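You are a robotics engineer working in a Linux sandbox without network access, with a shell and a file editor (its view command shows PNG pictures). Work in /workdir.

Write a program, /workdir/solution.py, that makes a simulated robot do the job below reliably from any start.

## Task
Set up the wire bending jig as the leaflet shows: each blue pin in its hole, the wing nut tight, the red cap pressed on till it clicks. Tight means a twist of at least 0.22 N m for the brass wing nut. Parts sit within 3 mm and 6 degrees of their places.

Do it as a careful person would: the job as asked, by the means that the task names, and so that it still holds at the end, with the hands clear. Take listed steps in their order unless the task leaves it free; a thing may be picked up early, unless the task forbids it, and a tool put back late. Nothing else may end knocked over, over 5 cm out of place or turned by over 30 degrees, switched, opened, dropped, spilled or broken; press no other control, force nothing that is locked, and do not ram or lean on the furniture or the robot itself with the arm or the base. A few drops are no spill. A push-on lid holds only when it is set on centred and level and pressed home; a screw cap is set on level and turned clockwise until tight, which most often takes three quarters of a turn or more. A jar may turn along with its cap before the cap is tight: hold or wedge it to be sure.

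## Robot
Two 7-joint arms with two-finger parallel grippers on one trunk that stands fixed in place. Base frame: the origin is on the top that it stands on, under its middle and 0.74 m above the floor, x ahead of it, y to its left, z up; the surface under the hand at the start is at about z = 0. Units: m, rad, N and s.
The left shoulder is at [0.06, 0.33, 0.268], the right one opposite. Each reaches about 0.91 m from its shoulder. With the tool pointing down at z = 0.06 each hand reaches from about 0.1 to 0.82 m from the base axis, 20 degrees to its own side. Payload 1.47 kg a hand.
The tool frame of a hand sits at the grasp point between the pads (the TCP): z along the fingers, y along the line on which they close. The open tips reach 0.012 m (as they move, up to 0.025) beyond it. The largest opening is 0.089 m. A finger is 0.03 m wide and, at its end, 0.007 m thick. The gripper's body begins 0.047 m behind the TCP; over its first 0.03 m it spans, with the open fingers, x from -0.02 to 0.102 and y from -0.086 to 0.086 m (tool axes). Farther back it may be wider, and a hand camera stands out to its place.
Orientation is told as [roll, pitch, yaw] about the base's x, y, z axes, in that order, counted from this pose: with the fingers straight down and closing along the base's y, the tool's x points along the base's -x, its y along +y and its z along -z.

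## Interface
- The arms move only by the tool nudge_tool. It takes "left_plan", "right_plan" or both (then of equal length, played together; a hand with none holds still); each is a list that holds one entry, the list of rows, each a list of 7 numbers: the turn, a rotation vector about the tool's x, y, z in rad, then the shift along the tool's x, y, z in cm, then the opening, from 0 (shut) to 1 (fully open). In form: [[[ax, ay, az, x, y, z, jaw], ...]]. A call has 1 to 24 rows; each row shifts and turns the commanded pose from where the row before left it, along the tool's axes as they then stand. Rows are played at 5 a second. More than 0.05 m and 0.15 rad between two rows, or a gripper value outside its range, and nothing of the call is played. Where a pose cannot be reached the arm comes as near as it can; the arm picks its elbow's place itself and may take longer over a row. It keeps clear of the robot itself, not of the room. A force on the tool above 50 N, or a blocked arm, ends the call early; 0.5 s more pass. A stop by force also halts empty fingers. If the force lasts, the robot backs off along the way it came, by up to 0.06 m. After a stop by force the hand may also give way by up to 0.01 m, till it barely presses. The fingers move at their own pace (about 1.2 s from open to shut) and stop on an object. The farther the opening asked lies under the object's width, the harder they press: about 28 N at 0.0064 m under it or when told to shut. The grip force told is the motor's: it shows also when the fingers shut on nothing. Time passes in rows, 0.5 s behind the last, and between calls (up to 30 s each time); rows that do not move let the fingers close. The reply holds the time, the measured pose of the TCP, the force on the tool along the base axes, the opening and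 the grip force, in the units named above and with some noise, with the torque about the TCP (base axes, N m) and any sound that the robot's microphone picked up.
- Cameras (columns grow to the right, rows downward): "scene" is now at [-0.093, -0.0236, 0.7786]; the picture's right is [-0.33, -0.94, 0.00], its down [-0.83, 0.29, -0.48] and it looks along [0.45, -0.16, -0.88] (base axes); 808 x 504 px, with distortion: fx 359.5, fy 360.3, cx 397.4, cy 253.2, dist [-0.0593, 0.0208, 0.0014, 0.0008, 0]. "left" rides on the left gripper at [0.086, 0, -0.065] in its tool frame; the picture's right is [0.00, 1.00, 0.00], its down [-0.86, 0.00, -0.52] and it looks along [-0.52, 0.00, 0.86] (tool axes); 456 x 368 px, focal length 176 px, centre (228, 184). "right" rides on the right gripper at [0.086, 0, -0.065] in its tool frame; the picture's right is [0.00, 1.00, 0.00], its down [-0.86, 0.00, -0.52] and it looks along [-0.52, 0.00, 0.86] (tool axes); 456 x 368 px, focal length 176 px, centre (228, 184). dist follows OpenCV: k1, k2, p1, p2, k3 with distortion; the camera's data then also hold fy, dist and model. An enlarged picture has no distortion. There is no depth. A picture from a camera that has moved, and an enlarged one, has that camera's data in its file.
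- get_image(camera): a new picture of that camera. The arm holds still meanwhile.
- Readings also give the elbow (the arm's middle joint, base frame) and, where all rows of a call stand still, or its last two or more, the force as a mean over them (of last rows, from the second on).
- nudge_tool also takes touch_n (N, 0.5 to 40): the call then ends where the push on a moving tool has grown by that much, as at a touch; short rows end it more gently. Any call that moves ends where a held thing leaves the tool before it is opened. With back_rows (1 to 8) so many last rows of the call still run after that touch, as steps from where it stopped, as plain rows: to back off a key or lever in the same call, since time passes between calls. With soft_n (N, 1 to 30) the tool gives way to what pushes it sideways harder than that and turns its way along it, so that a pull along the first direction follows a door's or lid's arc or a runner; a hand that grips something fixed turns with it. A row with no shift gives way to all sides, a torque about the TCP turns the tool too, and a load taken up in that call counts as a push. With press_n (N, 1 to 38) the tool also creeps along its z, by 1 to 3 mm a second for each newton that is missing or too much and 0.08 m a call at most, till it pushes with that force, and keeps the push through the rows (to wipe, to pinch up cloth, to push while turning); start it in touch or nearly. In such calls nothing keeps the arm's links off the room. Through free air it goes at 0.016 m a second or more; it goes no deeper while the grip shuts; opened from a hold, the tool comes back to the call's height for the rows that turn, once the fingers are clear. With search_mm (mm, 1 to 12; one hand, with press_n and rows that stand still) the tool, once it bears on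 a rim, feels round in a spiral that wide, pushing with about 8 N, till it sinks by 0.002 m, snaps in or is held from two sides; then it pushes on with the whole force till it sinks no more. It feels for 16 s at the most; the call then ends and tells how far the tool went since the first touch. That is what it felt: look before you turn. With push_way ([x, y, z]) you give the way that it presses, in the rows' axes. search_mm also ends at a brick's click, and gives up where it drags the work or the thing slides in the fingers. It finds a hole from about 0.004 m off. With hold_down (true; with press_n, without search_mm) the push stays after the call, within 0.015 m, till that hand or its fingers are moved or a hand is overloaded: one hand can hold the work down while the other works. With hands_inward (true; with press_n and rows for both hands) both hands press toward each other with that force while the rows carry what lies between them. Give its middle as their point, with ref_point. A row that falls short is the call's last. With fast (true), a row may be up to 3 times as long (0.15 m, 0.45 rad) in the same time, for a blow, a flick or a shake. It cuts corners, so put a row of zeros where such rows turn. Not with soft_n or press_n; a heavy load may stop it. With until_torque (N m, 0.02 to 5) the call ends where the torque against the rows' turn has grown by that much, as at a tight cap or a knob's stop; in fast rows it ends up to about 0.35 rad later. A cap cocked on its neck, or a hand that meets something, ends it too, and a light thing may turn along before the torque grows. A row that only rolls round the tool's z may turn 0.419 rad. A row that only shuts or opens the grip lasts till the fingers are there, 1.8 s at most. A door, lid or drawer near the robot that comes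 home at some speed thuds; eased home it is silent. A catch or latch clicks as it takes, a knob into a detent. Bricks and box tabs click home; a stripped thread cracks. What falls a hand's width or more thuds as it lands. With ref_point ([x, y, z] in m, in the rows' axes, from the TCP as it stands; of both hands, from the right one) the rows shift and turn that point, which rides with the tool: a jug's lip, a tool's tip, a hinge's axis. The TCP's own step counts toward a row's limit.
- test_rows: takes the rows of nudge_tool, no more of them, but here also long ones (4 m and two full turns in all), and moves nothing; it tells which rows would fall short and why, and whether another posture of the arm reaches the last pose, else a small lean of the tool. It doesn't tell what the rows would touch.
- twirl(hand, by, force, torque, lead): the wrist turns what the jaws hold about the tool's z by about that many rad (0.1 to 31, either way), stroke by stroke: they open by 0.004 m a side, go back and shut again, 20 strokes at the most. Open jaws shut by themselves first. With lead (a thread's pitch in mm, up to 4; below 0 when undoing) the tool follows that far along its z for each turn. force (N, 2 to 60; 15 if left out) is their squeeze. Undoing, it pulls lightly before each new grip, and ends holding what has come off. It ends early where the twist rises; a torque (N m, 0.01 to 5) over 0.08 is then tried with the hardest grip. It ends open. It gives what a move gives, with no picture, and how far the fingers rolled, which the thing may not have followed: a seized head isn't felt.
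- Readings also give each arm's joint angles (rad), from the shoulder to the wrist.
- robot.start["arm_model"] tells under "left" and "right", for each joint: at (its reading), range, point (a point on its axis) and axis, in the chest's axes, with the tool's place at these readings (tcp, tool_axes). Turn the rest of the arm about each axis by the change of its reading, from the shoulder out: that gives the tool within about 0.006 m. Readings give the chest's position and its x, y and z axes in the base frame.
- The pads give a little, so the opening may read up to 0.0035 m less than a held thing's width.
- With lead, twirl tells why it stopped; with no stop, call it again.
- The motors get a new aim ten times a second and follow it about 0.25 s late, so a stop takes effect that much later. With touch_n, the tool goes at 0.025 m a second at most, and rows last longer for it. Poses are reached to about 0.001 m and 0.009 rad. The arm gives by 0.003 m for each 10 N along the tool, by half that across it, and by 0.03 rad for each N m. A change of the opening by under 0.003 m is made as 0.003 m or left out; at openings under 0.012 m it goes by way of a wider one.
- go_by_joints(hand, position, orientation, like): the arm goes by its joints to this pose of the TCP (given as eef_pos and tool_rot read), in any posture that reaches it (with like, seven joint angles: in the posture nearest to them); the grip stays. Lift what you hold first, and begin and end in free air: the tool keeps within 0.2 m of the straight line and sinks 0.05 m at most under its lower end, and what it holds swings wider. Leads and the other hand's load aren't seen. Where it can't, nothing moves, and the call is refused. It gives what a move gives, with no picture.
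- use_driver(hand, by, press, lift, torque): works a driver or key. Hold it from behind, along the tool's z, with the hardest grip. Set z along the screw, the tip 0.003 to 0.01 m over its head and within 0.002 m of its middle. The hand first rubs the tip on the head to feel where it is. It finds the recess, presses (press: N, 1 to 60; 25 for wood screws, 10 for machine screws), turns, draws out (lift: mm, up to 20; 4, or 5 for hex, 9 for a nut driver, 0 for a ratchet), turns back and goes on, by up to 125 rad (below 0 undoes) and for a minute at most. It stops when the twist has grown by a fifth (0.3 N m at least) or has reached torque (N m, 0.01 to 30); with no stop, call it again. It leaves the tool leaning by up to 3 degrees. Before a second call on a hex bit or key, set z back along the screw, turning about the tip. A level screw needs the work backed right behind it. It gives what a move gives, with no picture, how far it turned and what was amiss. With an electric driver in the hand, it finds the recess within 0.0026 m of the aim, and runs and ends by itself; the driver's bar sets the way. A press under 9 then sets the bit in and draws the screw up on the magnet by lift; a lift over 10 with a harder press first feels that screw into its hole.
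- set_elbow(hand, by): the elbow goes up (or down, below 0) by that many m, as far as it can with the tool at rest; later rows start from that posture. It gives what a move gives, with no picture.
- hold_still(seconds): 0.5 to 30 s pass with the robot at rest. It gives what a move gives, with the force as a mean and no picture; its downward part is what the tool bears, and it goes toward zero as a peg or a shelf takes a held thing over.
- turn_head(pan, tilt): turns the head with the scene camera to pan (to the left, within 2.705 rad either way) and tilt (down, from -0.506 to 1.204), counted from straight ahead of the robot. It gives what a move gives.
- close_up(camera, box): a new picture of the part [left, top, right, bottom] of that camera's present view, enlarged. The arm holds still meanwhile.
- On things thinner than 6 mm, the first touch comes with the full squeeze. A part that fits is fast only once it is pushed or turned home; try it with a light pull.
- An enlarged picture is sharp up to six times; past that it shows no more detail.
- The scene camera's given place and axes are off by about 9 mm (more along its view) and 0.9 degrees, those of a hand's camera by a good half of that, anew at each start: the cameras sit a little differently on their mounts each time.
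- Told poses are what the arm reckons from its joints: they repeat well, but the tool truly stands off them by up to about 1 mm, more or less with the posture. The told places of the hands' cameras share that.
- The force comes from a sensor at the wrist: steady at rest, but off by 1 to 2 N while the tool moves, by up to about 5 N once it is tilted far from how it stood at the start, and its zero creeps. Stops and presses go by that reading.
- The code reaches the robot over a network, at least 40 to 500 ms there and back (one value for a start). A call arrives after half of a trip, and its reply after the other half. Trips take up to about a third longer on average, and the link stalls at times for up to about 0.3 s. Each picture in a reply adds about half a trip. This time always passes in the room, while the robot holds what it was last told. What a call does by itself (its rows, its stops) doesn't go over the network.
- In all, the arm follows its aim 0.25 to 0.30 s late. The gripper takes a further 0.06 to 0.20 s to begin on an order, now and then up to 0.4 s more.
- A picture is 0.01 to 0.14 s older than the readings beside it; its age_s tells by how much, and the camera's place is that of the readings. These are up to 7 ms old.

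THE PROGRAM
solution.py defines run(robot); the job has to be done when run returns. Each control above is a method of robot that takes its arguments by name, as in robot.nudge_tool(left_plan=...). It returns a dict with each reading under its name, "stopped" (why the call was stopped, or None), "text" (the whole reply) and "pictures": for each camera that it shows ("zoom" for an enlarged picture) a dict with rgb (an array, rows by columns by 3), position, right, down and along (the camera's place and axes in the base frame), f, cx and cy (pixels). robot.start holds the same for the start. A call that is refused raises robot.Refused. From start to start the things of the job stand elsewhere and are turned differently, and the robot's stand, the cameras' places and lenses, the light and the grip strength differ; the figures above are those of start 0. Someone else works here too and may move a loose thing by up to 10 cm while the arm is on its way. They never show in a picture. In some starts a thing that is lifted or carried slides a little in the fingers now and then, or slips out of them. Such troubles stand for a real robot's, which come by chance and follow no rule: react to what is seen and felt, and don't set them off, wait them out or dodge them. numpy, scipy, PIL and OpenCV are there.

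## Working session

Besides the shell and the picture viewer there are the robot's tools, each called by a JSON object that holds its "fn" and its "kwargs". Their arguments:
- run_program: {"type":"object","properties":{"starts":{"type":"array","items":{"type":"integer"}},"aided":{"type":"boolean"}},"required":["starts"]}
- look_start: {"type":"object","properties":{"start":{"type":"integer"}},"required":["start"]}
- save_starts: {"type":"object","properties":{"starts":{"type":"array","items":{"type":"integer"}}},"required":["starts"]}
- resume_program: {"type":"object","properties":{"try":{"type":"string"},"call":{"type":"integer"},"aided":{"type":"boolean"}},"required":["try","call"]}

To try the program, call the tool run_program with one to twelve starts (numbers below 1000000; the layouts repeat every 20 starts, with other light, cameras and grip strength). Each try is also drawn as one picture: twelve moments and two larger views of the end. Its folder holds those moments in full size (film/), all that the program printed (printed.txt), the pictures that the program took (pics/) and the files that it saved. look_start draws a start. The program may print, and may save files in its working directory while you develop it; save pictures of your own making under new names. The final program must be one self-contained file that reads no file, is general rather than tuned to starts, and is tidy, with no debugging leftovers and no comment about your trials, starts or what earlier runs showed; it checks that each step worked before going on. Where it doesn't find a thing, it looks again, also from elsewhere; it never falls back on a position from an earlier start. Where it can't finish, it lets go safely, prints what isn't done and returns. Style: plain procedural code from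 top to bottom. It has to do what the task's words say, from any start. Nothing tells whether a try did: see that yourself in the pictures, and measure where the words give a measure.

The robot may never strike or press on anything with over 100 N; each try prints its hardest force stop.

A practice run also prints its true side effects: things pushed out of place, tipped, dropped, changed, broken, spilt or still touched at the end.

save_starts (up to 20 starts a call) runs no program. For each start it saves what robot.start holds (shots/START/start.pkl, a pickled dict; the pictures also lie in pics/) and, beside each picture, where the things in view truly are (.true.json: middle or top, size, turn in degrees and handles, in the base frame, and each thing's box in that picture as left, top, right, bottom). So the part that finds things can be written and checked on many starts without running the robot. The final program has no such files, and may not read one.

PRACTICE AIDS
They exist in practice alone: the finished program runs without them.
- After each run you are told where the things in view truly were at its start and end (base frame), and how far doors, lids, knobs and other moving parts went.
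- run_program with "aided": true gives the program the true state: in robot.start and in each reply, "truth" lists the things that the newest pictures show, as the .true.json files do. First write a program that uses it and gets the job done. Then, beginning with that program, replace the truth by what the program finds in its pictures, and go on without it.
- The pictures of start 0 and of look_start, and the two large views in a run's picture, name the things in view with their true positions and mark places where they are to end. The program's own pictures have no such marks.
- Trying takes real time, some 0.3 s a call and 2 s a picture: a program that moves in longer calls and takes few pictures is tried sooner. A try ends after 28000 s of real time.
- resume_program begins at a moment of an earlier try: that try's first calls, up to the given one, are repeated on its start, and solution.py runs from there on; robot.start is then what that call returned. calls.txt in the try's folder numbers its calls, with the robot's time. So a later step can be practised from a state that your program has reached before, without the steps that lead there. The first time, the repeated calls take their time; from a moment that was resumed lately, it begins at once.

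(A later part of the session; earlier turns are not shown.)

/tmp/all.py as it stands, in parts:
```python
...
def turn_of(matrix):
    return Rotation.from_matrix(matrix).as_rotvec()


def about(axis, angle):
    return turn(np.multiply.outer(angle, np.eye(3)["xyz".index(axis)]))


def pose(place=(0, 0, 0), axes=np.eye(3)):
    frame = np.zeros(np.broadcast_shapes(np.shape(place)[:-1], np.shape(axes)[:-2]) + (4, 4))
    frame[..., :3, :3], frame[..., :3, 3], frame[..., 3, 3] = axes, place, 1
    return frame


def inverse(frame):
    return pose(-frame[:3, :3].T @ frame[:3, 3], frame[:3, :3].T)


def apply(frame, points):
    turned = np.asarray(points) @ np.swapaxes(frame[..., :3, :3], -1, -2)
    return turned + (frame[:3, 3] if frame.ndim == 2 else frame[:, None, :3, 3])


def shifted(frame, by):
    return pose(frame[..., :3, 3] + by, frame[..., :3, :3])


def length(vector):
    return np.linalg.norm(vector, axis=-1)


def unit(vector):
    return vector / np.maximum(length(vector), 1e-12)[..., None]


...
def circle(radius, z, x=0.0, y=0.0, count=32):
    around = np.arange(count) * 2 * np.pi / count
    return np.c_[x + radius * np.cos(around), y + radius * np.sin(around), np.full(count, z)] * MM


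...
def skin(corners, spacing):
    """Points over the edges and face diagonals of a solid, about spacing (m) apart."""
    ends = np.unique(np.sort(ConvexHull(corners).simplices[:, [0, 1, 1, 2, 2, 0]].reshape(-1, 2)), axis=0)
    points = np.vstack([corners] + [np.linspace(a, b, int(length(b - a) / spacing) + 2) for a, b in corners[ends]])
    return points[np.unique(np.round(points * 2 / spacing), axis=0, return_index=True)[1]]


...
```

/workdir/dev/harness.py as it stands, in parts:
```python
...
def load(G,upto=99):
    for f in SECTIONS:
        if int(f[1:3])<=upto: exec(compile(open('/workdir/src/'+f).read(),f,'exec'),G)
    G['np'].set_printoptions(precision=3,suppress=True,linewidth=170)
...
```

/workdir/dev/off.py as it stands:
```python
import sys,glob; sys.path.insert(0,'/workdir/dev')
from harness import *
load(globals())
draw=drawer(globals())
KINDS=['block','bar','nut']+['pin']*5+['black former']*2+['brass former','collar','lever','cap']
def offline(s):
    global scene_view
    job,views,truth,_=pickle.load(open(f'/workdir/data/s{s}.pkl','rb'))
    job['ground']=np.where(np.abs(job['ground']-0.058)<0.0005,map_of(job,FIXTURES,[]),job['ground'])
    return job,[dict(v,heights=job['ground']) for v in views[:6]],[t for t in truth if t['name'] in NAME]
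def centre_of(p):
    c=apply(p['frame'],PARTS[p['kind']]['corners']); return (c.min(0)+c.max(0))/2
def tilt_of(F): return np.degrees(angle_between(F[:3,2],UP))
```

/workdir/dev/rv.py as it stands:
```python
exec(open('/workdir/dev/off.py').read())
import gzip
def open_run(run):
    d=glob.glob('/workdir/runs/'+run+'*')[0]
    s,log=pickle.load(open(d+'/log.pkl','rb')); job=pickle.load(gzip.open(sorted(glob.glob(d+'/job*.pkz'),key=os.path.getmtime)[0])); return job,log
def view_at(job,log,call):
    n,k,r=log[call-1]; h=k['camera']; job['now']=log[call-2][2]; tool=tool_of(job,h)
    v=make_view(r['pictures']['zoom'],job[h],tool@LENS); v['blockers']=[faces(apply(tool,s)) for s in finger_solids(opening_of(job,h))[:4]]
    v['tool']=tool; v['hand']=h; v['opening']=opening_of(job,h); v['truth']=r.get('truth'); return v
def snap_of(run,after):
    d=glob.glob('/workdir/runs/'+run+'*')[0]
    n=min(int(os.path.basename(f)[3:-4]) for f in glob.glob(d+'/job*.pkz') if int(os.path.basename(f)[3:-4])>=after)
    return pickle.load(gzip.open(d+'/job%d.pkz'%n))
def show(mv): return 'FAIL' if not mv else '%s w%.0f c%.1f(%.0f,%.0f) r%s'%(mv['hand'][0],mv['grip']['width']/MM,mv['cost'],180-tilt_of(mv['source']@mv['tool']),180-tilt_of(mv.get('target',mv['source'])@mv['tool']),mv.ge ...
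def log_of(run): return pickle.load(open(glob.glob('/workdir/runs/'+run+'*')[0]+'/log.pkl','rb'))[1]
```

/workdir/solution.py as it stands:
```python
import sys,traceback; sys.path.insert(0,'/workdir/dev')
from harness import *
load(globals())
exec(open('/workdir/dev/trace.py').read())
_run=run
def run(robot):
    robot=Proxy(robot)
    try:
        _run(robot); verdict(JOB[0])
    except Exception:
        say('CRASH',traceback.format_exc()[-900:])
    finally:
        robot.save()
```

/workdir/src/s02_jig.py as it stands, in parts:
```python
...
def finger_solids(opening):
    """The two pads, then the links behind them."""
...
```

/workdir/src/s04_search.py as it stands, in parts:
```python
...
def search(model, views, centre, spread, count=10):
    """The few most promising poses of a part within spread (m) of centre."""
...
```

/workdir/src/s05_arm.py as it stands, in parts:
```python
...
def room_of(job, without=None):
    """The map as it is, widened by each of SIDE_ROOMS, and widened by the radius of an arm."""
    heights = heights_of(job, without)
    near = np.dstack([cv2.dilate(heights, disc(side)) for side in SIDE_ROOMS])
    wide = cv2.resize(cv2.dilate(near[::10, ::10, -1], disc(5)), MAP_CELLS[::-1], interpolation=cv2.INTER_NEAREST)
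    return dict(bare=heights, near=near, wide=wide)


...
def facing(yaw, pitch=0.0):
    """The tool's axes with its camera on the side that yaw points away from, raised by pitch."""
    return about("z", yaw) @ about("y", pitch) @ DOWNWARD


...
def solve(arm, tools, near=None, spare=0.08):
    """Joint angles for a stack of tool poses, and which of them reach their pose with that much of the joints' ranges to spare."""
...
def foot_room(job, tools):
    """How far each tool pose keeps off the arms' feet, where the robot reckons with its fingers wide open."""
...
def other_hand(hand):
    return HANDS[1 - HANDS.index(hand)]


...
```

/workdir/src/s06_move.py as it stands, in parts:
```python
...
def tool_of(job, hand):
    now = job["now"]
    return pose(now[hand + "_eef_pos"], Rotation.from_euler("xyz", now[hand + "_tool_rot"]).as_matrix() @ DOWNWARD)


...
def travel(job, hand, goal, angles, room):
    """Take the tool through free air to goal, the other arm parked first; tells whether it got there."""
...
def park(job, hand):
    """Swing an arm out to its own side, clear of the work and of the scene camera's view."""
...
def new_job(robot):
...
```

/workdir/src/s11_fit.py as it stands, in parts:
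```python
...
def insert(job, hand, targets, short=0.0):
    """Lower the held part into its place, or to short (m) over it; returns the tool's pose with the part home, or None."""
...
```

```bash
cd /workdir && cat > dev/sol_keep.py <<'EOF'
import sys,traceback,re; sys.path.insert(0,'/workdir/dev')
from harness import *
load(globals())
def row_between(a,b):
    r=inverse(a)@b
    return [*map(float,turn_of(r[:3,:3])),*map(float,100*r[:3,3]),1.0]
def run(robot):
    job=new_job(robot)
    for h in HANDS: park(job,h)
    rng=np.random.default_rng(int(abs(robot.start['left_eef_pos'][0])*1e4)); out=[]
    for h in HANDS:
        arm=job[h]; foot=arm['points'][0]*[1,1,0]
        start=pose(foot+[0.3,0,0.25],facing(0.0))
        travel(job,h,start,solve(arm,start[None])[0][0],dict(room_of(job)))
        here=tool_of(job,h); t0=time.time()
        for n in range(450):
            who=h if rng.random()<0.8 else other_hand(h)
            f=job[who]['points'][0]*[1,1,0]
            phi=rng.uniform(-1.2,1.2) if who==h else rng.uniform(0,1.3)*(1 if h=='left' else -1)
            d=np.array([np.cos(phi),np.sin(phi),0]); z=rng.uniform(0.0,0.16)
            axes=facing(rng.uniform(-np.pi,np.pi),rng.uniform(-1.1,1.1))@about('x',rng.normal()*0.08)
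            a=pose(f+0.27*d+z*UP,axes); b=pose(f+0.03*d+z*UP,axes)
            mid=pose(foot+[0.33,0,0.15],axes)
            rows=[row_between(here,mid),row_between(mid,a),row_between(a,b)]
            try: r=robot.test_rows(**{h+'_plan':[rows]})
            except robot.Refused as e: r=dict(text='REFUSED '+str(e))
            out.append(dict(h=h,who=who,a=a,b=b,text=r['text']))
            if n<6: print(r['text'][:700]); print({k:v for k,v in r.items() if k not in('text','pictures')} if n==0 else '')
        print(h,time.time()-t0)
        park(job,h)
    pickle.dump((out,{h:{k:v for k,v in job[h].items()} for h in HANDS}),open('keep.pkl','wb'))
EOF
cp dev/sol_keep.py solution.py
```

```text
(no output)
```

{"fn": "run_program", "kwargs": {"starts": [0,1]}}

```text
start 0: the program ran to its end; ended at 130 s after 906 calls; force stops 0; side effects: none; picture: runs/027_start0/film.png
truly, at the start (base frame, m): blue forming pin middle [0.409, 0.278, 0.034], turned 177.0 degrees; blue forming pin middle [0.376, 0.265, 0.034], turned -137.0 degrees; blue forming pin middle [0.392, 0.191, 0.034], turned -89.0 degrees; blue forming pin middle [0.495, 0.1, 0.034], turned 132.0 degrees; blue forming pin middle [0.45, 0.065, 0.034], turned -90.0 degrees; large black former middle [0.341, 0.151, 0.022], turned 65.0 degrees; large black former middle [0.225, -0.142, 0.022], turned -179.0 degrees; small brass former middle [0.27, -0.029, 0.022], turned -11.0 degrees; yellow stop block middle [0.197, 0.134, 0.015], turned 177.0 degrees; green clamp bar middle [0.207, -0.333, 0.014], turned -131.0 degrees; white pivot collar middle [0.355, -0.287, 0.019], turned 41.0 degrees; bending lever middle [0.45, -0.395, 0.028], turned 0.0 degrees; drilled jig plate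 middle [0.385, -0.12, 0.041], turned -90.0 degrees; bending jig work board middle [0.365, -0.12, 0.014], turned -90.0 degrees; bending jig leaflet middle [0.631, -0.103, 0.133], turned -90.0 degrees
truly, at the end (base frame, m): blue forming pin middle [0.409, 0.278, 0.034], turned 177.0 degrees; blue forming pin middle [0.376, 0.265, 0.034], turned -137.0 degrees; blue forming pin middle [0.392, 0.191, 0.034], turned -89.0 degrees; blue forming pin middle [0.495, 0.1, 0.034], turned 132.0 degrees; blue forming pin middle [0.45, 0.065, 0.034], turned -90.0 degrees; large black former middle [0.341, 0.151, 0.022], turned 65.0 degrees; large black former middle [0.225, -0.142, 0.022], turned -179.0 degrees; small brass former middle [0.27, -0.029, 0.022], turned -11.0 degrees; yellow stop block middle [0.197, 0.134, 0.015], turned 177.0 degrees; green clamp bar middle [0.207, -0.333, 0.014], turned -131.0 degrees; white pivot collar middle [0.355, -0.287, 0.019], turned 41.0 degrees; bending lever middle [0.45, -0.395, 0.028], turned 0.0 degrees; brass wing nut middle [0.203, -0.425, 0.01], turned 54.0 degrees; red pivot cap middle [0.234, -0.484, 0.022], turned -48.0 degrees
left hand would fall short: row 3 (row 3: the arm would meet the robot's body; short by 0.08 m and 0.0 rad; no clear posture reaches the last pose from here)
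{'stopped': None, 'left hand would fall short': "row 3 (row 3: the arm would meet the robot's body; short by 0.08 m and 0.0 rad; no clear posture reaches the last pose from here)"}
left hand would fall short: row 3 (row 3: the arm would meet the robot's body; short by 0.179 m and 0.0 rad; no clear posture reaches the last pose from here)

left hand would fall short: row 2, 3 (row 2: joint 2, 7 at its end (1 is at the shoulder); short by 0.177 m and 0.0 rad; no clear posture reaches the last pose from here)

left hand would fall short: row 3 (row 3: the arm would meet the robot's body; short by 0.094 m and 0.0 rad; no clear posture reaches the last pose from here)

left hand would fall short: row 2, 3 (row 2: joint 2, 7 at its end (1 is at the shoulder); short by 0.375 m and 0.0 rad; no clear posture reaches the last pose from here)

left hand would fall short: row 3 (row 3: the arm would meet the robot's body; short by 0.099 m and 0.0 rad; no clear posture reaches the last pose from here)

left 250.1054036617279
right hand would fall short: row 1, 2, 3 (row 1: joint 2, 7 at its end (1 is at the shoulder); short by 0.078 m and 0.332 rad; no clear posture reaches the last pose from here)
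{'stopped': None, 'right hand would fall short': 'row 1, 2, 3 (row 1: joint 2, 7 at its end (1 is at the shoulder); short by 0.078 m and 0.332 rad; no clear posture reaches the last pose from here)'}
right hand would fall short: row 2, 3 (row 2: the arm would meet the robot's body; short by 0.161 m and 0.0 rad; no clear posture reaches the last pose from here)

right hand would fall short: row 3 (row 3: the arm would meet the robot's body; short by 0.09 m and 0.0 rad; no clear posture reaches the last pose from here)

right hand would fall short: row 3 (row 3: the arm would meet the robot's body; short by 0.066 m and 0.0 rad; no clear posture reaches the last pose from here)

right hand would fall short: row 3 (row 3: joint 2, 4 at its end (1 is at the shoulder); short by 0.155 m and 0.0 rad; no clear posture reaches the last pose from here)

right hand would fall short: row 3 (row 3: the arm would meet the other arm; short by 0.233 m and 0.0 rad; no clear posture reaches the last pose from here)

right 290.0862019062042

start 1: the program ran to its end; ended at 215 s after 908 calls; force stops 0; side effects: none; picture: runs/027_start1/film.png
truly, at the start (base frame, m): blue forming pin middle [0.44, 0.195, 0.034], turned 92.0 degrees; blue forming pin middle [0.438, 0.233, 0.034], turned 100.0 degrees; blue forming pin middle [0.317, 0.358, 0.034], turned -84.0 degrees; blue forming pin middle [0.463, 0.148, 0.034], turned 75.0 degrees; blue forming pin middle [0.455, -0.136, 0.034], turned -142.0 degrees; large black former middle [0.21, 0.057, 0.022], turned -88.0 degrees; large black former middle [0.211, 0.133, 0.022], turned -127.0 degrees; small brass former middle [0.168, -0.062, 0.022], turned -4.0 degrees; yellow stop block middle [0.27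, 0.307, 0.029], turned 175.0 degrees; green clamp bar middle [0.176, -0.285, 0.024], turned -122.0 degrees; white pivot collar middle [0.284, -0.445, 0.019], turned -97.0 degrees; bending lever middle [0.4, -0.345, 0.028], turned 0.0 degrees; brass wing nut middle [0.151, -0.361, 0.01], turned -177.0 degrees; red pivot cap middle [0.29, -0.387, 0.022], turned -38.0 degrees; bending jig leaflet middle [0.594, 0.039, 0.133], turned -92.0 degrees; drilled jig plate middle [0.335, -0.07, 0.041], turned -90.0 degrees
truly, at the end (base frame, m): blue forming pin middle [0.44, 0.195, 0.034], turned 92.0 degrees; blue forming pin middle [0.438, 0.233, 0.034], turned 100.0 degrees; blue forming pin middle [0.317, 0.358, 0.034], turned -84.0 degrees; blue forming pin middle [0.463, 0.148, 0.034], turned 75.0 degrees; blue forming pin middle [0.455, -0.136, 0.034], turned -142.0 degrees; large black former middle [0.21, 0.057, 0.022], turned -88.0 degrees; large black former middle [0.211, 0.133, 0.022], turned -127.0 degrees; small brass former middle [0.168, -0.062, 0.022], turned -4.0 degrees; yellow stop block middle [0.27, 0.307, 0.029], turned 175.0 degrees; green clamp bar middle [0.176, -0.285, 0.024], turned -122.0 degrees; white pivot collar middle [0.284, -0.445, 0.019], turned -97.0 degrees; bending lever middle [0.4, -0.345, 0.028], turned 0.0 degrees; brass wing nut middle [0.151, -0.361, 0.01], turned -177.0 degrees; red pivot cap middle [0.29, -0.387, 0.022], turned -38.0 degrees
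left hand would fall short: row 3 (row 3: the arm would meet the robot's body; short by 0.228 m and 0.0 rad; no clear posture reaches the last pose from here)
{'stopped': None, 'left hand would fall short': "row 3 (row 3: the arm would meet the robot's body; short by 0.228 m and 0.0 rad; no clear posture reaches the last pose from here)"}
left hand would fall short: row 3 (row 3: joint 4 at its end (1 is at the shoulder); short by 0.178 m and 0.0 rad; no clear posture reaches the last pose from here)

left hand would fall short: row 1, 2, 3 (row 1: the arm would meet the robot's body; short by 0.029 m and 0.14 rad; no clear posture reaches the last pose from here)

left hand would fall short: row 3 (row 3: the arm would meet the robot's body; short by 0.053 m and 0.0 rad; no clear posture reaches the last pose from here)

left hand would fall short: row 2, 3 (row 2: joint 7 at its end (1 is at the shoulder); short by 0.122 m and 0.017 rad; no clear posture reaches the last pose from here)

left hand would fall short: row 1, 2, 3 (row 1: joint 2, 7 at its end (1 is at the shoulder); short by 0.099 m and 0.454 rad; no clear posture reaches the last pose from here)

left 278.49185276031494
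right hand would fall short: row 3 (row 3: joint 4 at its end (1 is at the shoulder); short by 0.18 m and 0.0 rad; no clear posture reaches the last pose from here)
{'stopped': None, 'right hand would fall short': 'row 3 (row 3: joint 4 at its end (1 is at the shoulder); short by 0.18 m and 0.0 rad; no clear posture reaches the last pose from here)'}
right hand would fall short: row 2, 3 (row 2: the arm would meet the robot's body; short by 0.124 m and 0.0 rad; no clear posture reaches the last pose from here)

right hand would fall short: row 2, 3 (row 2: the arm would meet the robot's body; short by 0.171 m and 0.0 rad; no clear posture reaches the last pose from here)

right hand would fall short: row 3 (row 3: joint 4 at its end (1 is at the shoulder); short by 0.152 m and 0.0 rad; no clear posture reaches the last pose from here)

right hand would fall short: row 2, 3 (row 2: joint 4 at its end (1 is at the shoulder); short by 0.107 m and 0.0 rad; no clear posture reaches the last pose from here)

right hand would fall short: row 1, 2, 3 (row 1: joint 4 at its end (1 is at the shoulder); short by 0.13 m and 0.297 rad; no clear posture reaches the last pose from here)

right 301.0513188838959
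```

```bash
cd /workdir && cat > dev/t31.py <<'EOF'
exec(open('/workdir/dev/rv.py').read())
import re,collections
D=[];cnt=collections.Counter()
for s in (0,1):
    out,arms=pickle.load(open('/workdir/runs/027_start%d/keep.pkl'%s,'rb'))
    for o in out:
        m=re.search(r'short: row 3 \(row 3: ([^;]*); short by ([\d.]+) m and ([\d.]+)',o['text'])
        if not m: cnt['other']+=1; continue
        cnt[m.group(1)[:40]]+=1
        if 'body' in m.group(1) or 'itself' in m.group(1):
            d=unit(o['a'][:3,3]-o['b'][:3,3]); T=shifted(o['b'],float(m.group(2))*d)
            j,ok=solve(arms[o['h']],T[None],spare=-1)
            D.append(dict(h=o['h'],who=o['who'],T=T,j=j[0],ok=ok[0],arms=arms,short=float(m.group(2)),why=m.group(1)))
print(cnt); pickle.dump(D,open('/workdir/data/keep.pkl','wb'))
fr=np.array([foot_room(d['arms'],d['T'][None])[0] for d in D])/MM
own=np.array([d['h']==d['who'] for d in D])
for m in (own,~own): print(m.sum(),np.percentile(fr[m],[0,5,25,50,75,90,95,99,100]).round(1))
print(sorted(collections.Counter(round(d['short']*1000)%10 for d in D).items()))
EOF
python dev/t31.py
```

```text
Counter({"the arm would meet the robot's body": 899, 'other': 639, 'joint 4 at its end (1 is at the shoulder': 92, 'joint 2, 4 at its end (1 is at the shoul': 83, 'the arm would meet the other arm': 57, 'joint 4, 7 at its end (1 is at the shoul': 11, 'joint 1, 2 at its end (1 is at the shoul': 7, 'joint 7 at its end (1 is at the shoulder': 5, 'the arm is stretched': 3, 'joint 1 at its end (1 is at the shoulder': 2, 'joint 2, 4, 7 at its end (1 is at the sh': 2})
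782 [-41.3 -12.3  -0.6   5.2  10.2  30.4  55.3  85.1 118.5]
117 [-13.1  -6.2   1.    4.4   9.3  22.5  54.4  91.4 101. ]
[(0, 82), (1, 82), (2, 97), (3, 88), (4, 115), (5, 86), (6, 97), (7, 75), (8, 102), (9, 75)]
```

```bash
cd /workdir && cat > dev/t32.py <<'EOF'
exec(open('/workdir/dev/rv.py').read())
D=pickle.load(open('/workdir/data/keep.pkl','rb'))
groups=[skin(np.vstack(finger_solids(WIDEST)[:2]),6*MM),skin(np.vstack(finger_solids(WIDEST)[2:]),8*MM)]+[skin(np.array(s),10*MM) for s in BODY]
names=['pads','links','body','back','cam','strut','flange']
R=[]
for d in D:
    foot=d['arms'][d['who']]['points'][0,:2]
    row=[]
    for g in groups:
        P=apply(d['T'],g); r=length(P[:,:2]-foot); k=r.argmin(); row.append((r[k],P[k,2],*g[k]))
    row=np.array(row); k=row[:,0].argmin()
    u=unit(np.r_[foot-d['T'][:2,3],0])@d['T'][:3,:3]
    R.append((k,*row[k],*u,d['h']==d['who'],d['T'][2,3]))
R=np.array(R)
for k,n in enumerate(names):
    for lo,hi in ((-1,.03),(.03,.06),(.06,.09),(.09,.12),(.12,.15),(.15,.18),(.18,.25),(.25,1)):
        m=(R[:,0]==k)&(R[:,2]>lo)&(R[:,2]<=hi)
        if m.sum()>2: print(n,lo,hi,m.sum(),(np.percentile(R[m,1],[0,10,25,50,75,90,100])/MM).round())
EOF
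python dev/t32.py; python - <<'EOF'
import pickle
s=pickle.load(open('/workdir/shots/0/start.pkl','rb')) if __import__('os').path.exists('/workdir/shots/0/start.pkl') else None
print(s['arm_model']['left'] if s else None)
EOF
```

```text
pads -1 0.03 41 [32. 45. 52. 66. 75. 78. 89.]
pads 0.03 0.06 64 [59. 70. 75. 81. 84. 85. 89.]
pads 0.06 0.09 65 [58. 70. 74. 78. 82. 85. 89.]
pads 0.09 0.12 53 [53. 62. 66. 69. 73. 78. 83.]
pads 0.12 0.15 52 [55. 61. 64. 70. 73. 74. 93.]
pads 0.15 0.18 27 [58. 63. 67. 70. 73. 74. 76.]
links 0.03 0.06 26 [ 74.  76.  78.  80.  81.  85. 123.]
links 0.06 0.09 51 [ 68.  73.  77.  82.  88. 103. 128.]
links 0.09 0.12 58 [ 64.  68.  73.  81.  93. 117. 162.]
links 0.12 0.15 66 [ 60.  65.  70.  72.  79. 131. 167.]
links 0.15 0.18 73 [ 55.  63.  65.  69.  72.  83. 183.]
links 0.18 0.25 80 [ 52.  57.  62.  65.  69.  71. 138.]
back 0.09 0.12 5 [ 67.  70.  73.  84.  96. 102. 105.]
back 0.12 0.15 12 [ 59.  60.  66.  71.  90. 123. 133.]
back 0.15 0.18 11 [ 61.  66.  73.  76. 109. 138. 139.]
back 0.18 0.25 28 [ 59.  65.  68.  74.  81.  91. 125.]
back 0.25 1 10 [61. 63. 64. 68. 70. 72. 74.]
cam 0.03 0.06 4 [105. 105. 105. 108. 112. 112. 113.]
cam 0.06 0.09 5 [ 71.  72.  73. 129. 167. 173. 177.]
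cam 0.09 0.12 23 [ 49.  51.  59.  71. 103. 137. 171.]
cam 0.12 0.15 27 [ 52.  55.  59.  68.  82. 113. 160.]
cam 0.15 0.18 27 [ 47.  51.  54.  67.  86. 133. 137.]
cam 0.18 0.25 59 [ 47.  49.  54.  62.  69.  86. 151.]
cam 0.25 1 5 [48. 52. 58. 60. 61. 62. 62.]
flange 0.15 0.18 7 [ 73.  90. 102. 119. 122. 131. 139.]
flange 0.18 0.25 12 [ 70.  79.  93. 117. 141. 146. 149.]
flange 0.25 1 3 [ 60.  78. 104. 147. 148. 148. 149.]
{'at': [0.69516, -0.28606, 0.12933, 1.93452, 0.03648, 1.49103, -2.32495], 'range': [[-3.05433, 3.05433], [-2.02458, 2.05949], [-3.05433, 3.05433], [-0.05236, 3.15905], [-3.05433, 3.05433], [-1.65806, 3.10669], [-3.05433, 3.05433]], 'point': [[0.06, 0.33, 0.0], [0.06, 0.33, 0.0], [-0.0035, 0.383, 0.2811], [0.0305, 0.3458, 0.2958], [0.2665, 0.0905, 0.3457], [0.2665, 0.0905, 0.3457], [0.3186, 0.0352, 0.2487]], 'axis': [[0.0, 0.0, -1.0], [0.6406, 0.7679, 0.0], [0.2167, -0.1807, -0.9594], [0.7302, 0.6823, 0.0364], [-0.6827, 0.7264, 0.0798], [0.7287, 0.6848, 0.0], [0.0001, -0.0001, 1.0]], 'slides': [False, False, False, False, False, False, False], 'tcp': [0.3185, 0.0352, 0.0989], 'tool_axes': [[-1.0, -0.0003, 0.0001], [-0.0003, 1.0, 0.0001], [-0.0001, 0.0001, -1.0]]}
```

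```bash
cd /workdir && cat > dev/t33.py <<'EOF'
exec(open('/workdir/dev/rv.py').read())
D=pickle.load(open('/workdir/data/keep.pkl','rb'))
groups=[skin(np.vstack(finger_solids(WIDEST)[:2]),6*MM),skin(np.vstack(finger_solids(WIDEST)[2:]),8*MM)]+[skin(np.array(s),10*MM) for s in BODY]
cols=[(0,0,255),(0,160,0),(255,0,0),(255,0,255),(0,160,255),(120,120,0),(0,0,0)]
im=np.full((900,1500,3),255,np.uint8)
for d in D:
    foot=d['arms'][d['who']]['points'][0,:2]; best=(9,)
    for gi,g in enumerate(groups):
        P=apply(d['T'],g); r=length(P[:,:2]-foot); k=r.argmin()
        if r[k]<best[0]: best=(r[k],gi,P[k])
    r,gi,p=best; q=p[:2]-foot
    if d['who']=='right': q[1]*=-1
    panel=0 if p[2]<0.09 else 1
    cv2.circle(im,(int(20+panel*450+q[0]*2500),int(450-q[1]*2500)),3,cols[gi],-1)
    cv2.circle(im,(int(950+r*2800),int(850-p[2]*2800)),3,cols[gi],-1)
for panel in (0,1):
    for r in (0.05,0.075,0.1): cv2.circle(im,(20+panel*450,450),int(r*2500),(180,180,180),1)
for r in (0.05,0.075,0.1): cv2.line(im,(int(950+r*2800),0),(int(950+r*2800),900),(180,180,180))
for z in (0,0.05,0.1,0.15,0.2,0.25): cv2.line(im,(950,int(850-z*2800)),(1500,int(850-z*2800)),(180,180,180))
cv2.imwrite('/workdir/pics/keep.png',im)
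EOF
python dev/t33.py
```

```text
(no output)
```

View /workdir/pics/keep.png

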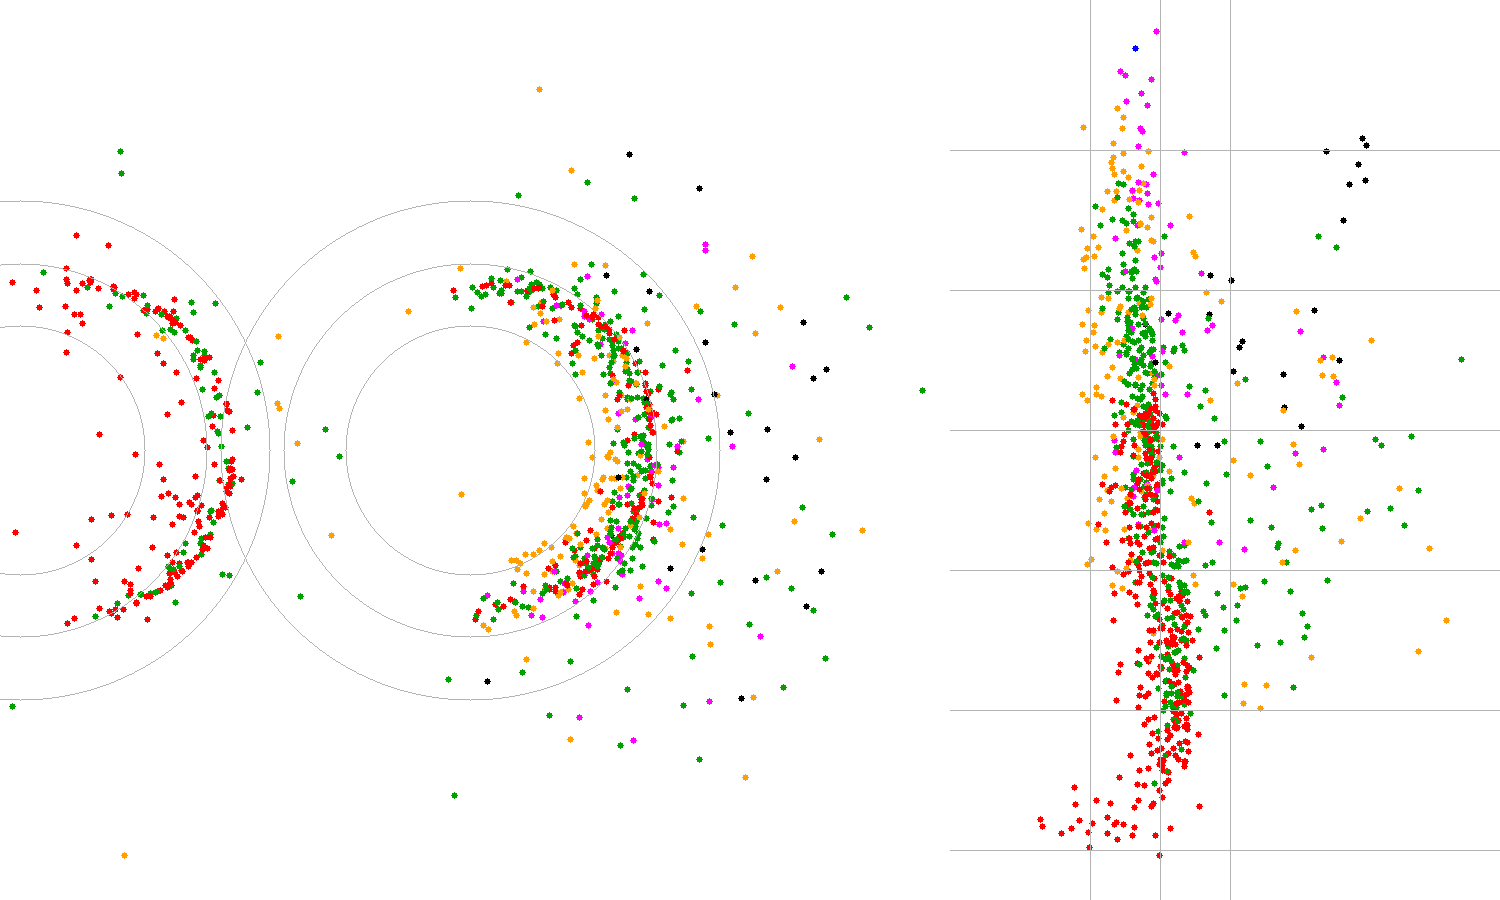

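```bash
cd /workdir && cat > dev/t34.py <<'EOF'
exec(open('/workdir/dev/rv.py').read())
D=pickle.load(open('/workdir/data/keep.pkl','rb'))
T=np.array([shifted(d['T'],-d['arms'][d['who']]['points'][0]*[1,1,0]) for d in D]); side=np.array([1 if d['who']=='left' else -1 for d in D])
fr=np.array([foot_room(d['arms'],d['T'][None])[0] for d in D]); use=fr<0.025
def resid(x,nb,T=T[use]):
    B=x[:4*nb].reshape(-1,4); G=x[4*nb:].reshape(-1,4)
    Gs=np.vstack([G,G*[1,-1,1,1]])
    P=apply(T,Gs[:,:3])
    d=length(P[:,:,None]-B[None,None,:,:3])-Gs[None,:,None,3]-B[None,None,:,3]
    return d.reshape(len(T),-1).min(1)
B0=[(8,0,60,70),(5,0,120,58),(5,0,160,58),(0,0,200,58),(0,0,240,58),(0,0,280,58)]
G0=[(0,48,2,18),(0,52,-20,18),(0,65,-45,22),(0,45,-70,28),(0,0,-100,45),(84,0,-65,18),(-35,0,-118,32),(0,0,-160,48),(0,0,-200,48),(55,0,-110,20)]
rng=np.random.default_rng(0); best=None
x0=np.r_[np.ravel(B0),np.ravel(G0)]*MM
for it in range(12):
    xs=(x0 if best is None else best.x)+(rng.normal(size=len(x0))*3*MM if it else 0)
    r=least_squares(lambda x:np.r_[resid(x,len(B0))/MM,(x-x0)/MM*0.03],xs,loss='soft_l1',f_scale=0.7,x_scale=MM,max_nfev=60)
    if best is None or r.cost<best.cost: best=r; print(it,round(r.cost),np.percentile(resid(r.x,len(B0))/MM,[1,5,25,50,75,95,99]).round(1))
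print((best.x.reshape(-1,4)/MM).round(1))
EOF
time python dev/t34.py
```

```text
0 1362 [-8.4 -4.8 -1.9  0.   2.1  9.5 16.6]
1 1350 [-8.3 -4.7 -2.   0.   2.1  9.6 17. ]
3 1348 [-8.3 -4.6 -2.   0.   2.2  9.7 16.8]
5 1342 [-8.4 -4.6 -2.1 -0.   2.2  9.5 16.8]
6 1334 [-8.2 -4.7 -2.   0.   2.1  9.3 16.4]
8 1333 [-8.1 -4.7 -2.  -0.   2.1  9.3 16.5]
9 1330 [-7.9 -4.5 -2.  -0.   2.1  9.5 16.8]
[[  16.3    0.2   59.6   65.4]
 [  10.6    0.9  117.4   58.6]
 [   7.1   -0.5  148.5   61.4]
 [   0.6    0.6  189.9   61.8]
 [  -1.5    1.9  276.4   70.9]
 [  -9.4    5.2  271.8   58.5]
 [  -0.9   46.2    4.    19.7]
 [  -0.7   49.4  -32.3   23.7]
 [  -0.4   77.7  -62.2   14.9]
 [   5.9   54.3  -74.8   28.8]
 [  -7.7   11.  -110.5   44. ]
 [  95.9    1.   -87.9   22. ]
 [ -38.    -5.7 -104.    32.1]
 [   4.8    3.3 -153.4   43.9]
 [ -16.4  -11.9 -223.5   37.9]
 [  54.6  -11.6 -118.1   20.5]]
real	1m44.818s
user	2m8.133s
sys	0m22.715s
```

```bash
cd /workdir && python - <<'EOF'
import pickle,collections
D=pickle.load(open('/workdir/data/keep.pkl','rb'))
c=collections.Counter(round(d['short']*1000) for d in D)
print([(k,c[k]) for k in range(50,125)])
EOF
```

```text
[(50, 8), (51, 3), (52, 0), (53, 6), (54, 3), (55, 0), (56, 6), (57, 5), (58, 1), (59, 4), (60, 9), (61, 1), (62, 6), (63, 4), (64, 9), (65, 9), (66, 11), (67, 3), (68, 6), (69, 6), (70, 1), (71, 9), (72, 12), (73, 2), (74, 8), (75, 9), (76, 0), (77, 4), (78, 17), (79, 3), (80, 5), (81, 14), (82, 8), (83, 9), (84, 15), (85, 4), (86, 7), (87, 14), (88, 1), (89, 13), (90, 11), (91, 2), (92, 12), (93, 15), (94, 15), (95, 14), (96, 21), (97, 3), (98, 14), (99, 16), (100, 4), (101, 13), (102, 17), (103, 0), (104, 18), (105, 21), (106, 8), (107, 18), (108, 23), (109, 2), (110, 4), (111, 12), (112, 5), (113, 14), (114, 11), (115, 4),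 (116, 10), (117, 10), (118, 3), (119, 9), (120, 20), (121, 2), (122, 6), (123, 7), (124, 2)]
```

```bash
cd /workdir && cat > dev/sol_keep.py <<'EOF'
import sys,traceback,re; sys.path.insert(0,'/workdir/dev')
from harness import *
load(globals())
def row_between(a,b):
    r=inverse(a)@b
    return [*map(float,turn_of(r[:3,:3])),*map(float,100*r[:3,3]),1.0]
def run(robot):
    job=new_job(robot)
    for h in HANDS: park(job,h)
    rng=np.random.default_rng(int(abs(robot.start['left_eef_pos'][0])*1e4)); out=[]
    for h in HANDS:
        arm=job[h]; foot=arm['points'][0]*[1,1,0]
        start=pose(foot+[0.3,0,0.25],facing(0.0))
        travel(job,h,start,solve(arm,start[None])[0][0],dict(room_of(job)))
        here=tool_of(job,h); t0=time.time(); n=0
        while n<300:
            who=h if rng.random()<0.7 else other_hand(h)
            f=job[who]['points'][0]*[1,1,0]
            phi=rng.uniform(-1.2,1.2) if who==h else rng.uniform(0,1.3)*(1 if h=='left' else -1)
            d=np.array([np.cos(phi),np.sin(phi),0]); z=rng.uniform(0.0,0.14)
            axes=facing(rng.uniform(-np.pi,np.pi),rng.uniform(-1.1,1.1))@about('x',rng.normal()*0.05)
            line=pose(f+np.arange(0.06,0.25,MM)[:,None]*d+z*UP,axes)
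            k=np.argmax(foot_room(job,line)>0.006)
            if k==0 or k>80: continue
            j,ok=solve(arm,line[k][None])
            if not ok[0] or abs(j[0,6])>2.6: continue
            n+=1
            a=shifted(line[k],0.02*d); far=shifted(line[k],0.1*d)
            mid=pose(foot+[0.33,0,0.15],axes)
            rows=[row_between(here,mid),row_between(mid,far),row_between(far,a)]+[row_between(a,shifted(a,-0.0018*d))]*21
            try: r=robot.test_rows(**{h+'_plan':[rows]})
            except robot.Refused as e: r=dict(text='REFUSED '+str(e))
            out.append(dict(h=h,who=who,a=a,d=d,text=r['text']))
            if n<3: print(r['text'][:300])
        park(job,h)
    pickle.dump((out,{h:{k:v for k,v in job[h].items()} for h in HANDS}),open('keep.pkl','wb'))
EOF
cp dev/sol_keep.py solution.py
```

```text
(no output)
```

{"fn": "run_program", "kwargs": {"starts": [0,1], "aided": true}}

```text
start 0: the program ran to its end; ended at 108 s after 606 calls; force stops 0; side effects: none; picture: runs/028_start0/film.png
truly, at the start (base frame, m): blue forming pin middle [0.409, 0.278, 0.034], turned 177.0 degrees; blue forming pin middle [0.376, 0.265, 0.034], turned -137.0 degrees; blue forming pin middle [0.392, 0.191, 0.034], turned -89.0 degrees; blue forming pin middle [0.495, 0.1, 0.034], turned 132.0 degrees; blue forming pin middle [0.45, 0.065, 0.034], turned -90.0 degrees; large black former middle [0.341, 0.151, 0.022], turned 65.0 degrees; large black former middle [0.225, -0.142, 0.022], turned -179.0 degrees; small brass former middle [0.27, -0.029, 0.022], turned -11.0 degrees; yellow stop block middle [0.197, 0.134, 0.015], turned 177.0 degrees; green clamp bar middle [0.207, -0.333, 0.014], turned -131.0 degrees; white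 pivot collar middle [0.355, -0.287, 0.019], turned 41.0 degrees; bending lever middle [0.45, -0.395, 0.028], turned 0.0 degrees; drilled jig plate middle [0.385, -0.12, 0.041], turned -90.0 degrees; bending jig work board middle [0.365, -0.12, 0.014], turned -90.0 degrees; bending jig leaflet middle [0.631, -0.103, 0.133], turned -90.0 degrees
truly, at the end (base frame, m): blue forming pin middle [0.409, 0.278, 0.034], turned 177.0 degrees; blue forming pin middle [0.376, 0.265, 0.034], turned -137.0 degrees; blue forming pin middle [0.392, 0.191, 0.034], turned -89.0 degrees; blue forming pin middle [0.495, 0.1, 0.034], turned 132.0 degrees; blue forming pin middle [0.45, 0.065, 0.034], turned -90.0 degrees; large black former middle [0.341, 0.151, 0.022], turned 65.0 degrees; large black former middle [0.225, -0.142, 0.022], turned -179.0 degrees; small brass former middle [0.27, -0.029, 0.022], turned -11.0 degrees; yellow stop block middle [0.197, 0.134, 0.015], turned 177.0 degrees; green clamp bar middle [0.207, -0.333, 0.014], turned -131.0 degrees; white pivot collar middle [0.355, -0.287, 0.019], turned 41.0 degrees; bending lever middle [0.45, -0.395, 0.028], turned 0.0 degrees; brass wing nut middle [0.203, -0.425, 0.01], turned 54.0 degrees; red pivot cap middle [0.234, -0.484, 0.022], turned -48.0 degrees
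left hand would fall short: row 3, 4, 5, 6, 7, 8, 9, 10, 11, 12, 13, 14, 15, 16, 17, 18, 19, 20, 21, 22, 23, 24 (row 3: the arm would meet the robot's body; short by 0.04 m and 0.0 rad; no clear posture reaches the last pose from here; it does with the tool turned by [-0.14, 0.227, -0.017] rad about
left hand would fall short: row 17, 18, 19, 20, 21, 22, 23, 24 (row 17: the arm would meet the robot's body; short by 0.003 m and 0.0 rad; no clear posture reaches the last pose from here)
right hand would fall short: row 2, 3, 4, 5, 6, 7, 8, 9, 10, 11, 12, 13, 14, 15, 16, 17, 18, 19, 20, 21, 22, 23, 24 (row 2: joint 2, 7 at its end (1 is at the shoulder); short by 0.513 m and 0.0 rad; no clear posture reaches the last pose from here; it does with the tool turned by [-0.105, 0.227, 0.
right hand would fall short: row 19, 20, 21, 22, 23, 24 (row 19: the arm would meet the robot's body; short by 0.004 m and 0.0 rad; no clear posture reaches the last pose from here)

start 1: the program ran to its end; ended at 167 s after 608 calls; force stops 0; side effects: none; picture: runs/028_start1/film.png
truly, at the start (base frame, m): blue forming pin middle [0.44, 0.195, 0.034], turned 92.0 degrees; blue forming pin middle [0.438, 0.233, 0.034], turned 100.0 degrees; blue forming pin middle [0.317, 0.358, 0.034], turned -84.0 degrees; blue forming pin middle [0.463, 0.148, 0.034], turned 75.0 degrees; blue forming pin middle [0.455, -0.136, 0.034], turned -142.0 degrees; large black former middle [0.21, 0.057, 0.022], turned -88.0 degrees; large black former middle [0.211, 0.133, 0.022], turned -127.0 degrees; small brass former middle [0.168, -0.062, 0.022], turned -4.0 degrees; yellow stop block middle [0.27, 0.307, 0.029], turned 175.0 degrees; green clamp bar middle [0.176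, -0.285, 0.024], turned -122.0 degrees; white pivot collar middle [0.284, -0.445, 0.019], turned -97.0 degrees; bending lever middle [0.4, -0.345, 0.028], turned 0.0 degrees; brass wing nut middle [0.151, -0.361, 0.01], turned -177.0 degrees; red pivot cap middle [0.29, -0.387, 0.022], turned -38.0 degrees; bending jig leaflet middle [0.594, 0.039, 0.133], turned -92.0 degrees; drilled jig plate middle [0.335, -0.07, 0.041], turned -90.0 degrees
truly, at the end (base frame, m): blue forming pin middle [0.44, 0.195, 0.034], turned 92.0 degrees; blue forming pin middle [0.438, 0.233, 0.034], turned 100.0 degrees; blue forming pin middle [0.317, 0.358, 0.034], turned -84.0 degrees; blue forming pin middle [0.463, 0.148, 0.034], turned 75.0 degrees; blue forming pin middle [0.455, -0.136, 0.034], turned -142.0 degrees; large black former middle [0.21, 0.057, 0.022], turned -88.0 degrees; large black former middle [0.211, 0.133, 0.022], turned -127.0 degrees; small brass former middle [0.168, -0.062, 0.022], turned -4.0 degrees; yellow stop block middle [0.27, 0.307, 0.029], turned 175.0 degrees; green clamp bar middle [0.176, -0.285, 0.024], turned -122.0 degrees; white pivot collar middle [0.284, -0.445, 0.019], turned -97.0 degrees; bending lever middle [0.4, -0.345, 0.028], turned 0.0 degrees; brass wing nut middle [0.151, -0.361, 0.01], turned -177.0 degrees; red pivot cap middle [0.29, -0.387, 0.022], turned -38.0 degrees
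left hand would fall short: row 23, 24 (row 23: the arm would meet the robot's body; short by 0.004 m and 0.0 rad; no clear posture reaches the last pose from here)
left hand would fall short: row 18, 19, 20, 21, 22, 23, 24 (row 18: the arm would meet the robot's body; short by 0.004 m and 0.0 rad; no clear posture reaches the last pose from here)
right hand would fall short: row 19, 20, 21, 22, 23, 24 (row 19: the arm would meet the robot's body; short by 0.004 m and 0.0 rad; no clear posture reaches the last pose from here)
right hand would fall short: row 17, 18, 19, 20, 21, 22, 23, 24 (row 17: the arm would meet the robot's body; short by 0.004 m and 0.0 rad; no clear posture reaches the last pose from here; it does with the tool turned by [0.262, -0.14, -0.436] rad about the base axes)
```

```bash
cd /workdir && cat > dev/t31.py <<'EOF'
exec(open('/workdir/dev/rv.py').read())
import re,collections
D=[];cnt=collections.Counter()
for s in (0,1):
    out,arms=pickle.load(open('/workdir/runs/028_start%d/keep.pkl'%s,'rb'))
    for o in out:
        m=re.search(r'\(row (\d+): ([^;]*); short by ([\d.]+) m and ([\d.]+)',o['text'])
        if not m: cnt['none']+=1; continue
        row=int(m.group(1)); cnt[(min(row,4),m.group(2)[:36])]+=1
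        if 'body' in m.group(2) and row>=3:
            T=shifted(o['a'],(float(m.group(3))-0.0018*(row-3))*o['d'])
            j,ok=solve(arms[o['h']],T[None],spare=-1)
            D.append(dict(h=o['h'],who=o['who'],T=T,j=j[0],ok=ok[0],arms=arms,short=float(m.group(3)),row=row))
print(cnt); pickle.dump(D,open('/workdir/data/keep.pkl','wb'))
fr=np.array([foot_room(d['arms'],d['T'][None])[0] for d in D])/MM
own=np.array([d['h']==d['who'] for d in D])
for m in (own,~own): print(m.sum(),np.percentile(fr[m],[0,5,25,50,75,90,95,99,100]).round(1))
EOF
python dev/t31.py; time python dev/t34.py
```

```text
Counter({(4, "the arm would meet the robot's body"): 735, (2, "the arm would meet the robot's body"): 119, 'none': 108, (2, 'joint 7 at its end (1 is at the shou'): 66, (1, 'joint 2, 4 at its end (1 is at the s'): 38, (4, 'the arm would meet the other arm'): 23, (1, 'joint 4, 7 at its end (1 is at the s'): 21, (1, "the arm would meet the robot's body"): 21, (1, 'joint 7 at its end (1 is at the shou'): 12, (2, 'joint 2, 7 at its end (1 is at the s'): 11, (1, 'joint 2, 7 at its end (1 is at the s'): 9, (4, 'joint 1, 2 at its end (1 is at the s'): 6, (2, 'joint 4, 7 at its end (1 is at the s'): 5, (1, 'joint 4 at its end (1 is at the shou'): 5, (3, 'joint 1, 2 at its end (1 is at the s'): 4, (2, 'joint 4 at its end (1 is at the shou'): 4, (1, 'joint 2, 4, 7 at its end (1 is at th'): 3, (2, 'the arm is stretched'): 3, (3, "the arm would meet the robot's body"): 2, (3, 'joint 1 at its end (1 is at the shou'): 2, (2, 'joint 1 at its end (1 is at the shou'): 1, (3, 'joint 7 at its end (1 is at the shou'): 1, (2, 'joint 1, 2 at its end (1 is at the s'): 1})
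474 [-8.7 -5.2  0.4  4.3  7.5  9.3 10.4 12.1 36.2]
263 [-8.6 -6.1 -2.1  1.8  5.   8.   8.7 11.3 60.9]
0 664 [-6.1 -4.1 -1.4 -0.   1.3  3.4  4.9]
1 653 [-6.  -4.  -1.4  0.   1.3  3.3  4.9]
3 645 [-6.1 -3.9 -1.4 -0.   1.3  3.4  5. ]
4 644 [-6.1 -3.8 -1.4 -0.   1.3  3.4  5. ]
6 639 [-5.7 -3.9 -1.4 -0.   1.3  3.4  5. ]
7 638 [-5.8 -3.9 -1.4 -0.   1.4  3.4  4.8]
[[  15.    -0.3   59.    64.8]
 [  11.1   -1.1  124.3   56.6]
 [  -2.9    0.2  125.7   60.5]
 [   1.3   -5.7  202.4   58.2]
 [  16.5   -2.6  248.5   48.2]
 [  -9.     1.7  278.9   57.4]
 [  -3.    46.     4.2   19.3]
 [  -6.7   47.   -15.8   18.4]
 [   8.8   66.9  -40.3   15.3]
 [  -1.1   42.   -64.6   25.3]
 [ -17.7    4.5  -93.1   42.5]
 [  84.3   -4.5  -64.6   12.4]
 [ -50.3   15.  -125.9   20.1]
 [ -10.5    3.6 -165.6   49.6]
 [   2.1    2.2 -199.9   54.1]
 [  56.7   -3.2 -111.7   19.5]]
real	1m22.436s
user	1m43.075s
sys	0m17.375s
```

```bash
cd /workdir && cat > dev/t35.py <<'EOF'
exec(open('/workdir/dev/rv.py').read())
D=pickle.load(open('/workdir/data/keep.pkl','rb'))
T=np.array([shifted(d['T'],-d['arms'][d['who']]['points'][0]*[1,1,0]) for d in D])
fr=np.array([foot_room(d['arms'],d['T'][None])[0] for d in D]); T=T[fr<0.02]
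groups=[skin(np.vstack(finger_solids(WIDEST)[:2]),8*MM),skin(np.vstack(finger_solids(WIDEST)[2:4]),10*MM),skin(np.vstack(finger_solids(WIDEST)[4:]),10*MM)]+[skin(np.array(s),14*MM) for s in BODY]
G=np.vstack(groups); gi=np.concatenate([np.full(len(g),i) for i,g in enumerate(groups)])
P=apply(T,G); zs=np.array([0,0.02,0.04,0.06,0.08,0.1,0.12,0.16,0.2,0.3])
r0=length(P[...,:2]); keep=np.argsort(r0,1)[:,:150]; P=np.take_along_axis(P,keep[...,None],1); GI=gi[keep]
def each(x):
    n=len(zs); R=np.interp(P[...,2],zs,x[:n]); X=np.interp(P[...,2],zs,x[n:2*n])
    return np.hypot(P[...,0]-X,P[...,1])-R-np.r_[0,x[2*n:]][GI]
x0=np.r_[np.full(len(zs),0.068),np.full(len(zs),0.008),np.zeros(len(groups)-1)]
r=least_squares(lambda x:np.r_[each(x).min(1)/MM,(x-x0)/MM*0.05],x0,loss='soft_l1',f_scale=0.7,x_scale=MM)
e=each(r.x); res=e.min(1)/MM; g=GI[np.arange(len(e)),e.argmin(1)]
print(round(r.cost),np.percentile(res,[1,5,25,50,75,95,99]).round(1)); print((r.x/MM).round(1))
for i in range(len(groups)):
    if (g==i).any(): print(i,(g==i).sum(),np.percentile(res[g==i],[0,5,25,50,75,95,100]).round(1))
# residual by direction of the contact in the tool frame
p=P[np.arange(len(e)),e.argmin(1)]; u=-unit(p*[1,1,0]); ut=np.einsum('ni,nij->nj',u,T[:,:3,:3])
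im=np.full((700,700,3),255,np.uint8)
for a,b,k in zip(ut,res,g):
    c=(0,0,255) if b>2 else (255,0,0) if b<-2 else (170,170,170)
    cv2.putText(im,str(k),(int(350+a[0]*330),int(350-a[2]*330)),0,0.4,c,1)
cv2.imwrite('/workdir/pics/keep.png',im)
EOF
time python dev/t35.py
```

```text
1087 [-12.6  -8.6  -2.1   0.    1.7   4.2   5.1]
[ 67.9  66.7  67.9  68.   67.7  63.4  60.4  61.2  59.1  58.8   0.1   5.9  15.9  13.3  17.4   9.4  10.9   8.3   8.8  10.4   0.3  -3.9  -2.2  -0.7 -10.7  -6.1   0. ]
0 594 [-14.4  -8.9  -2.2   0.    1.7   4.    5.4]
1 100 [-7.5 -4.1 -1.8 -0.1  1.6  4.3  5.3]
2 1 [0.1 0.1 0.1 0.1 0.1 0.1 0.1]
4 38 [-10.7  -8.2  -2.1  -0.    2.    4.8   5.2]
5 1 [0.1 0.1 0.1 0.1 0.1 0.1 0.1]
real	0m3.555s
user	0m5.814s
sys	0m0.064s
```

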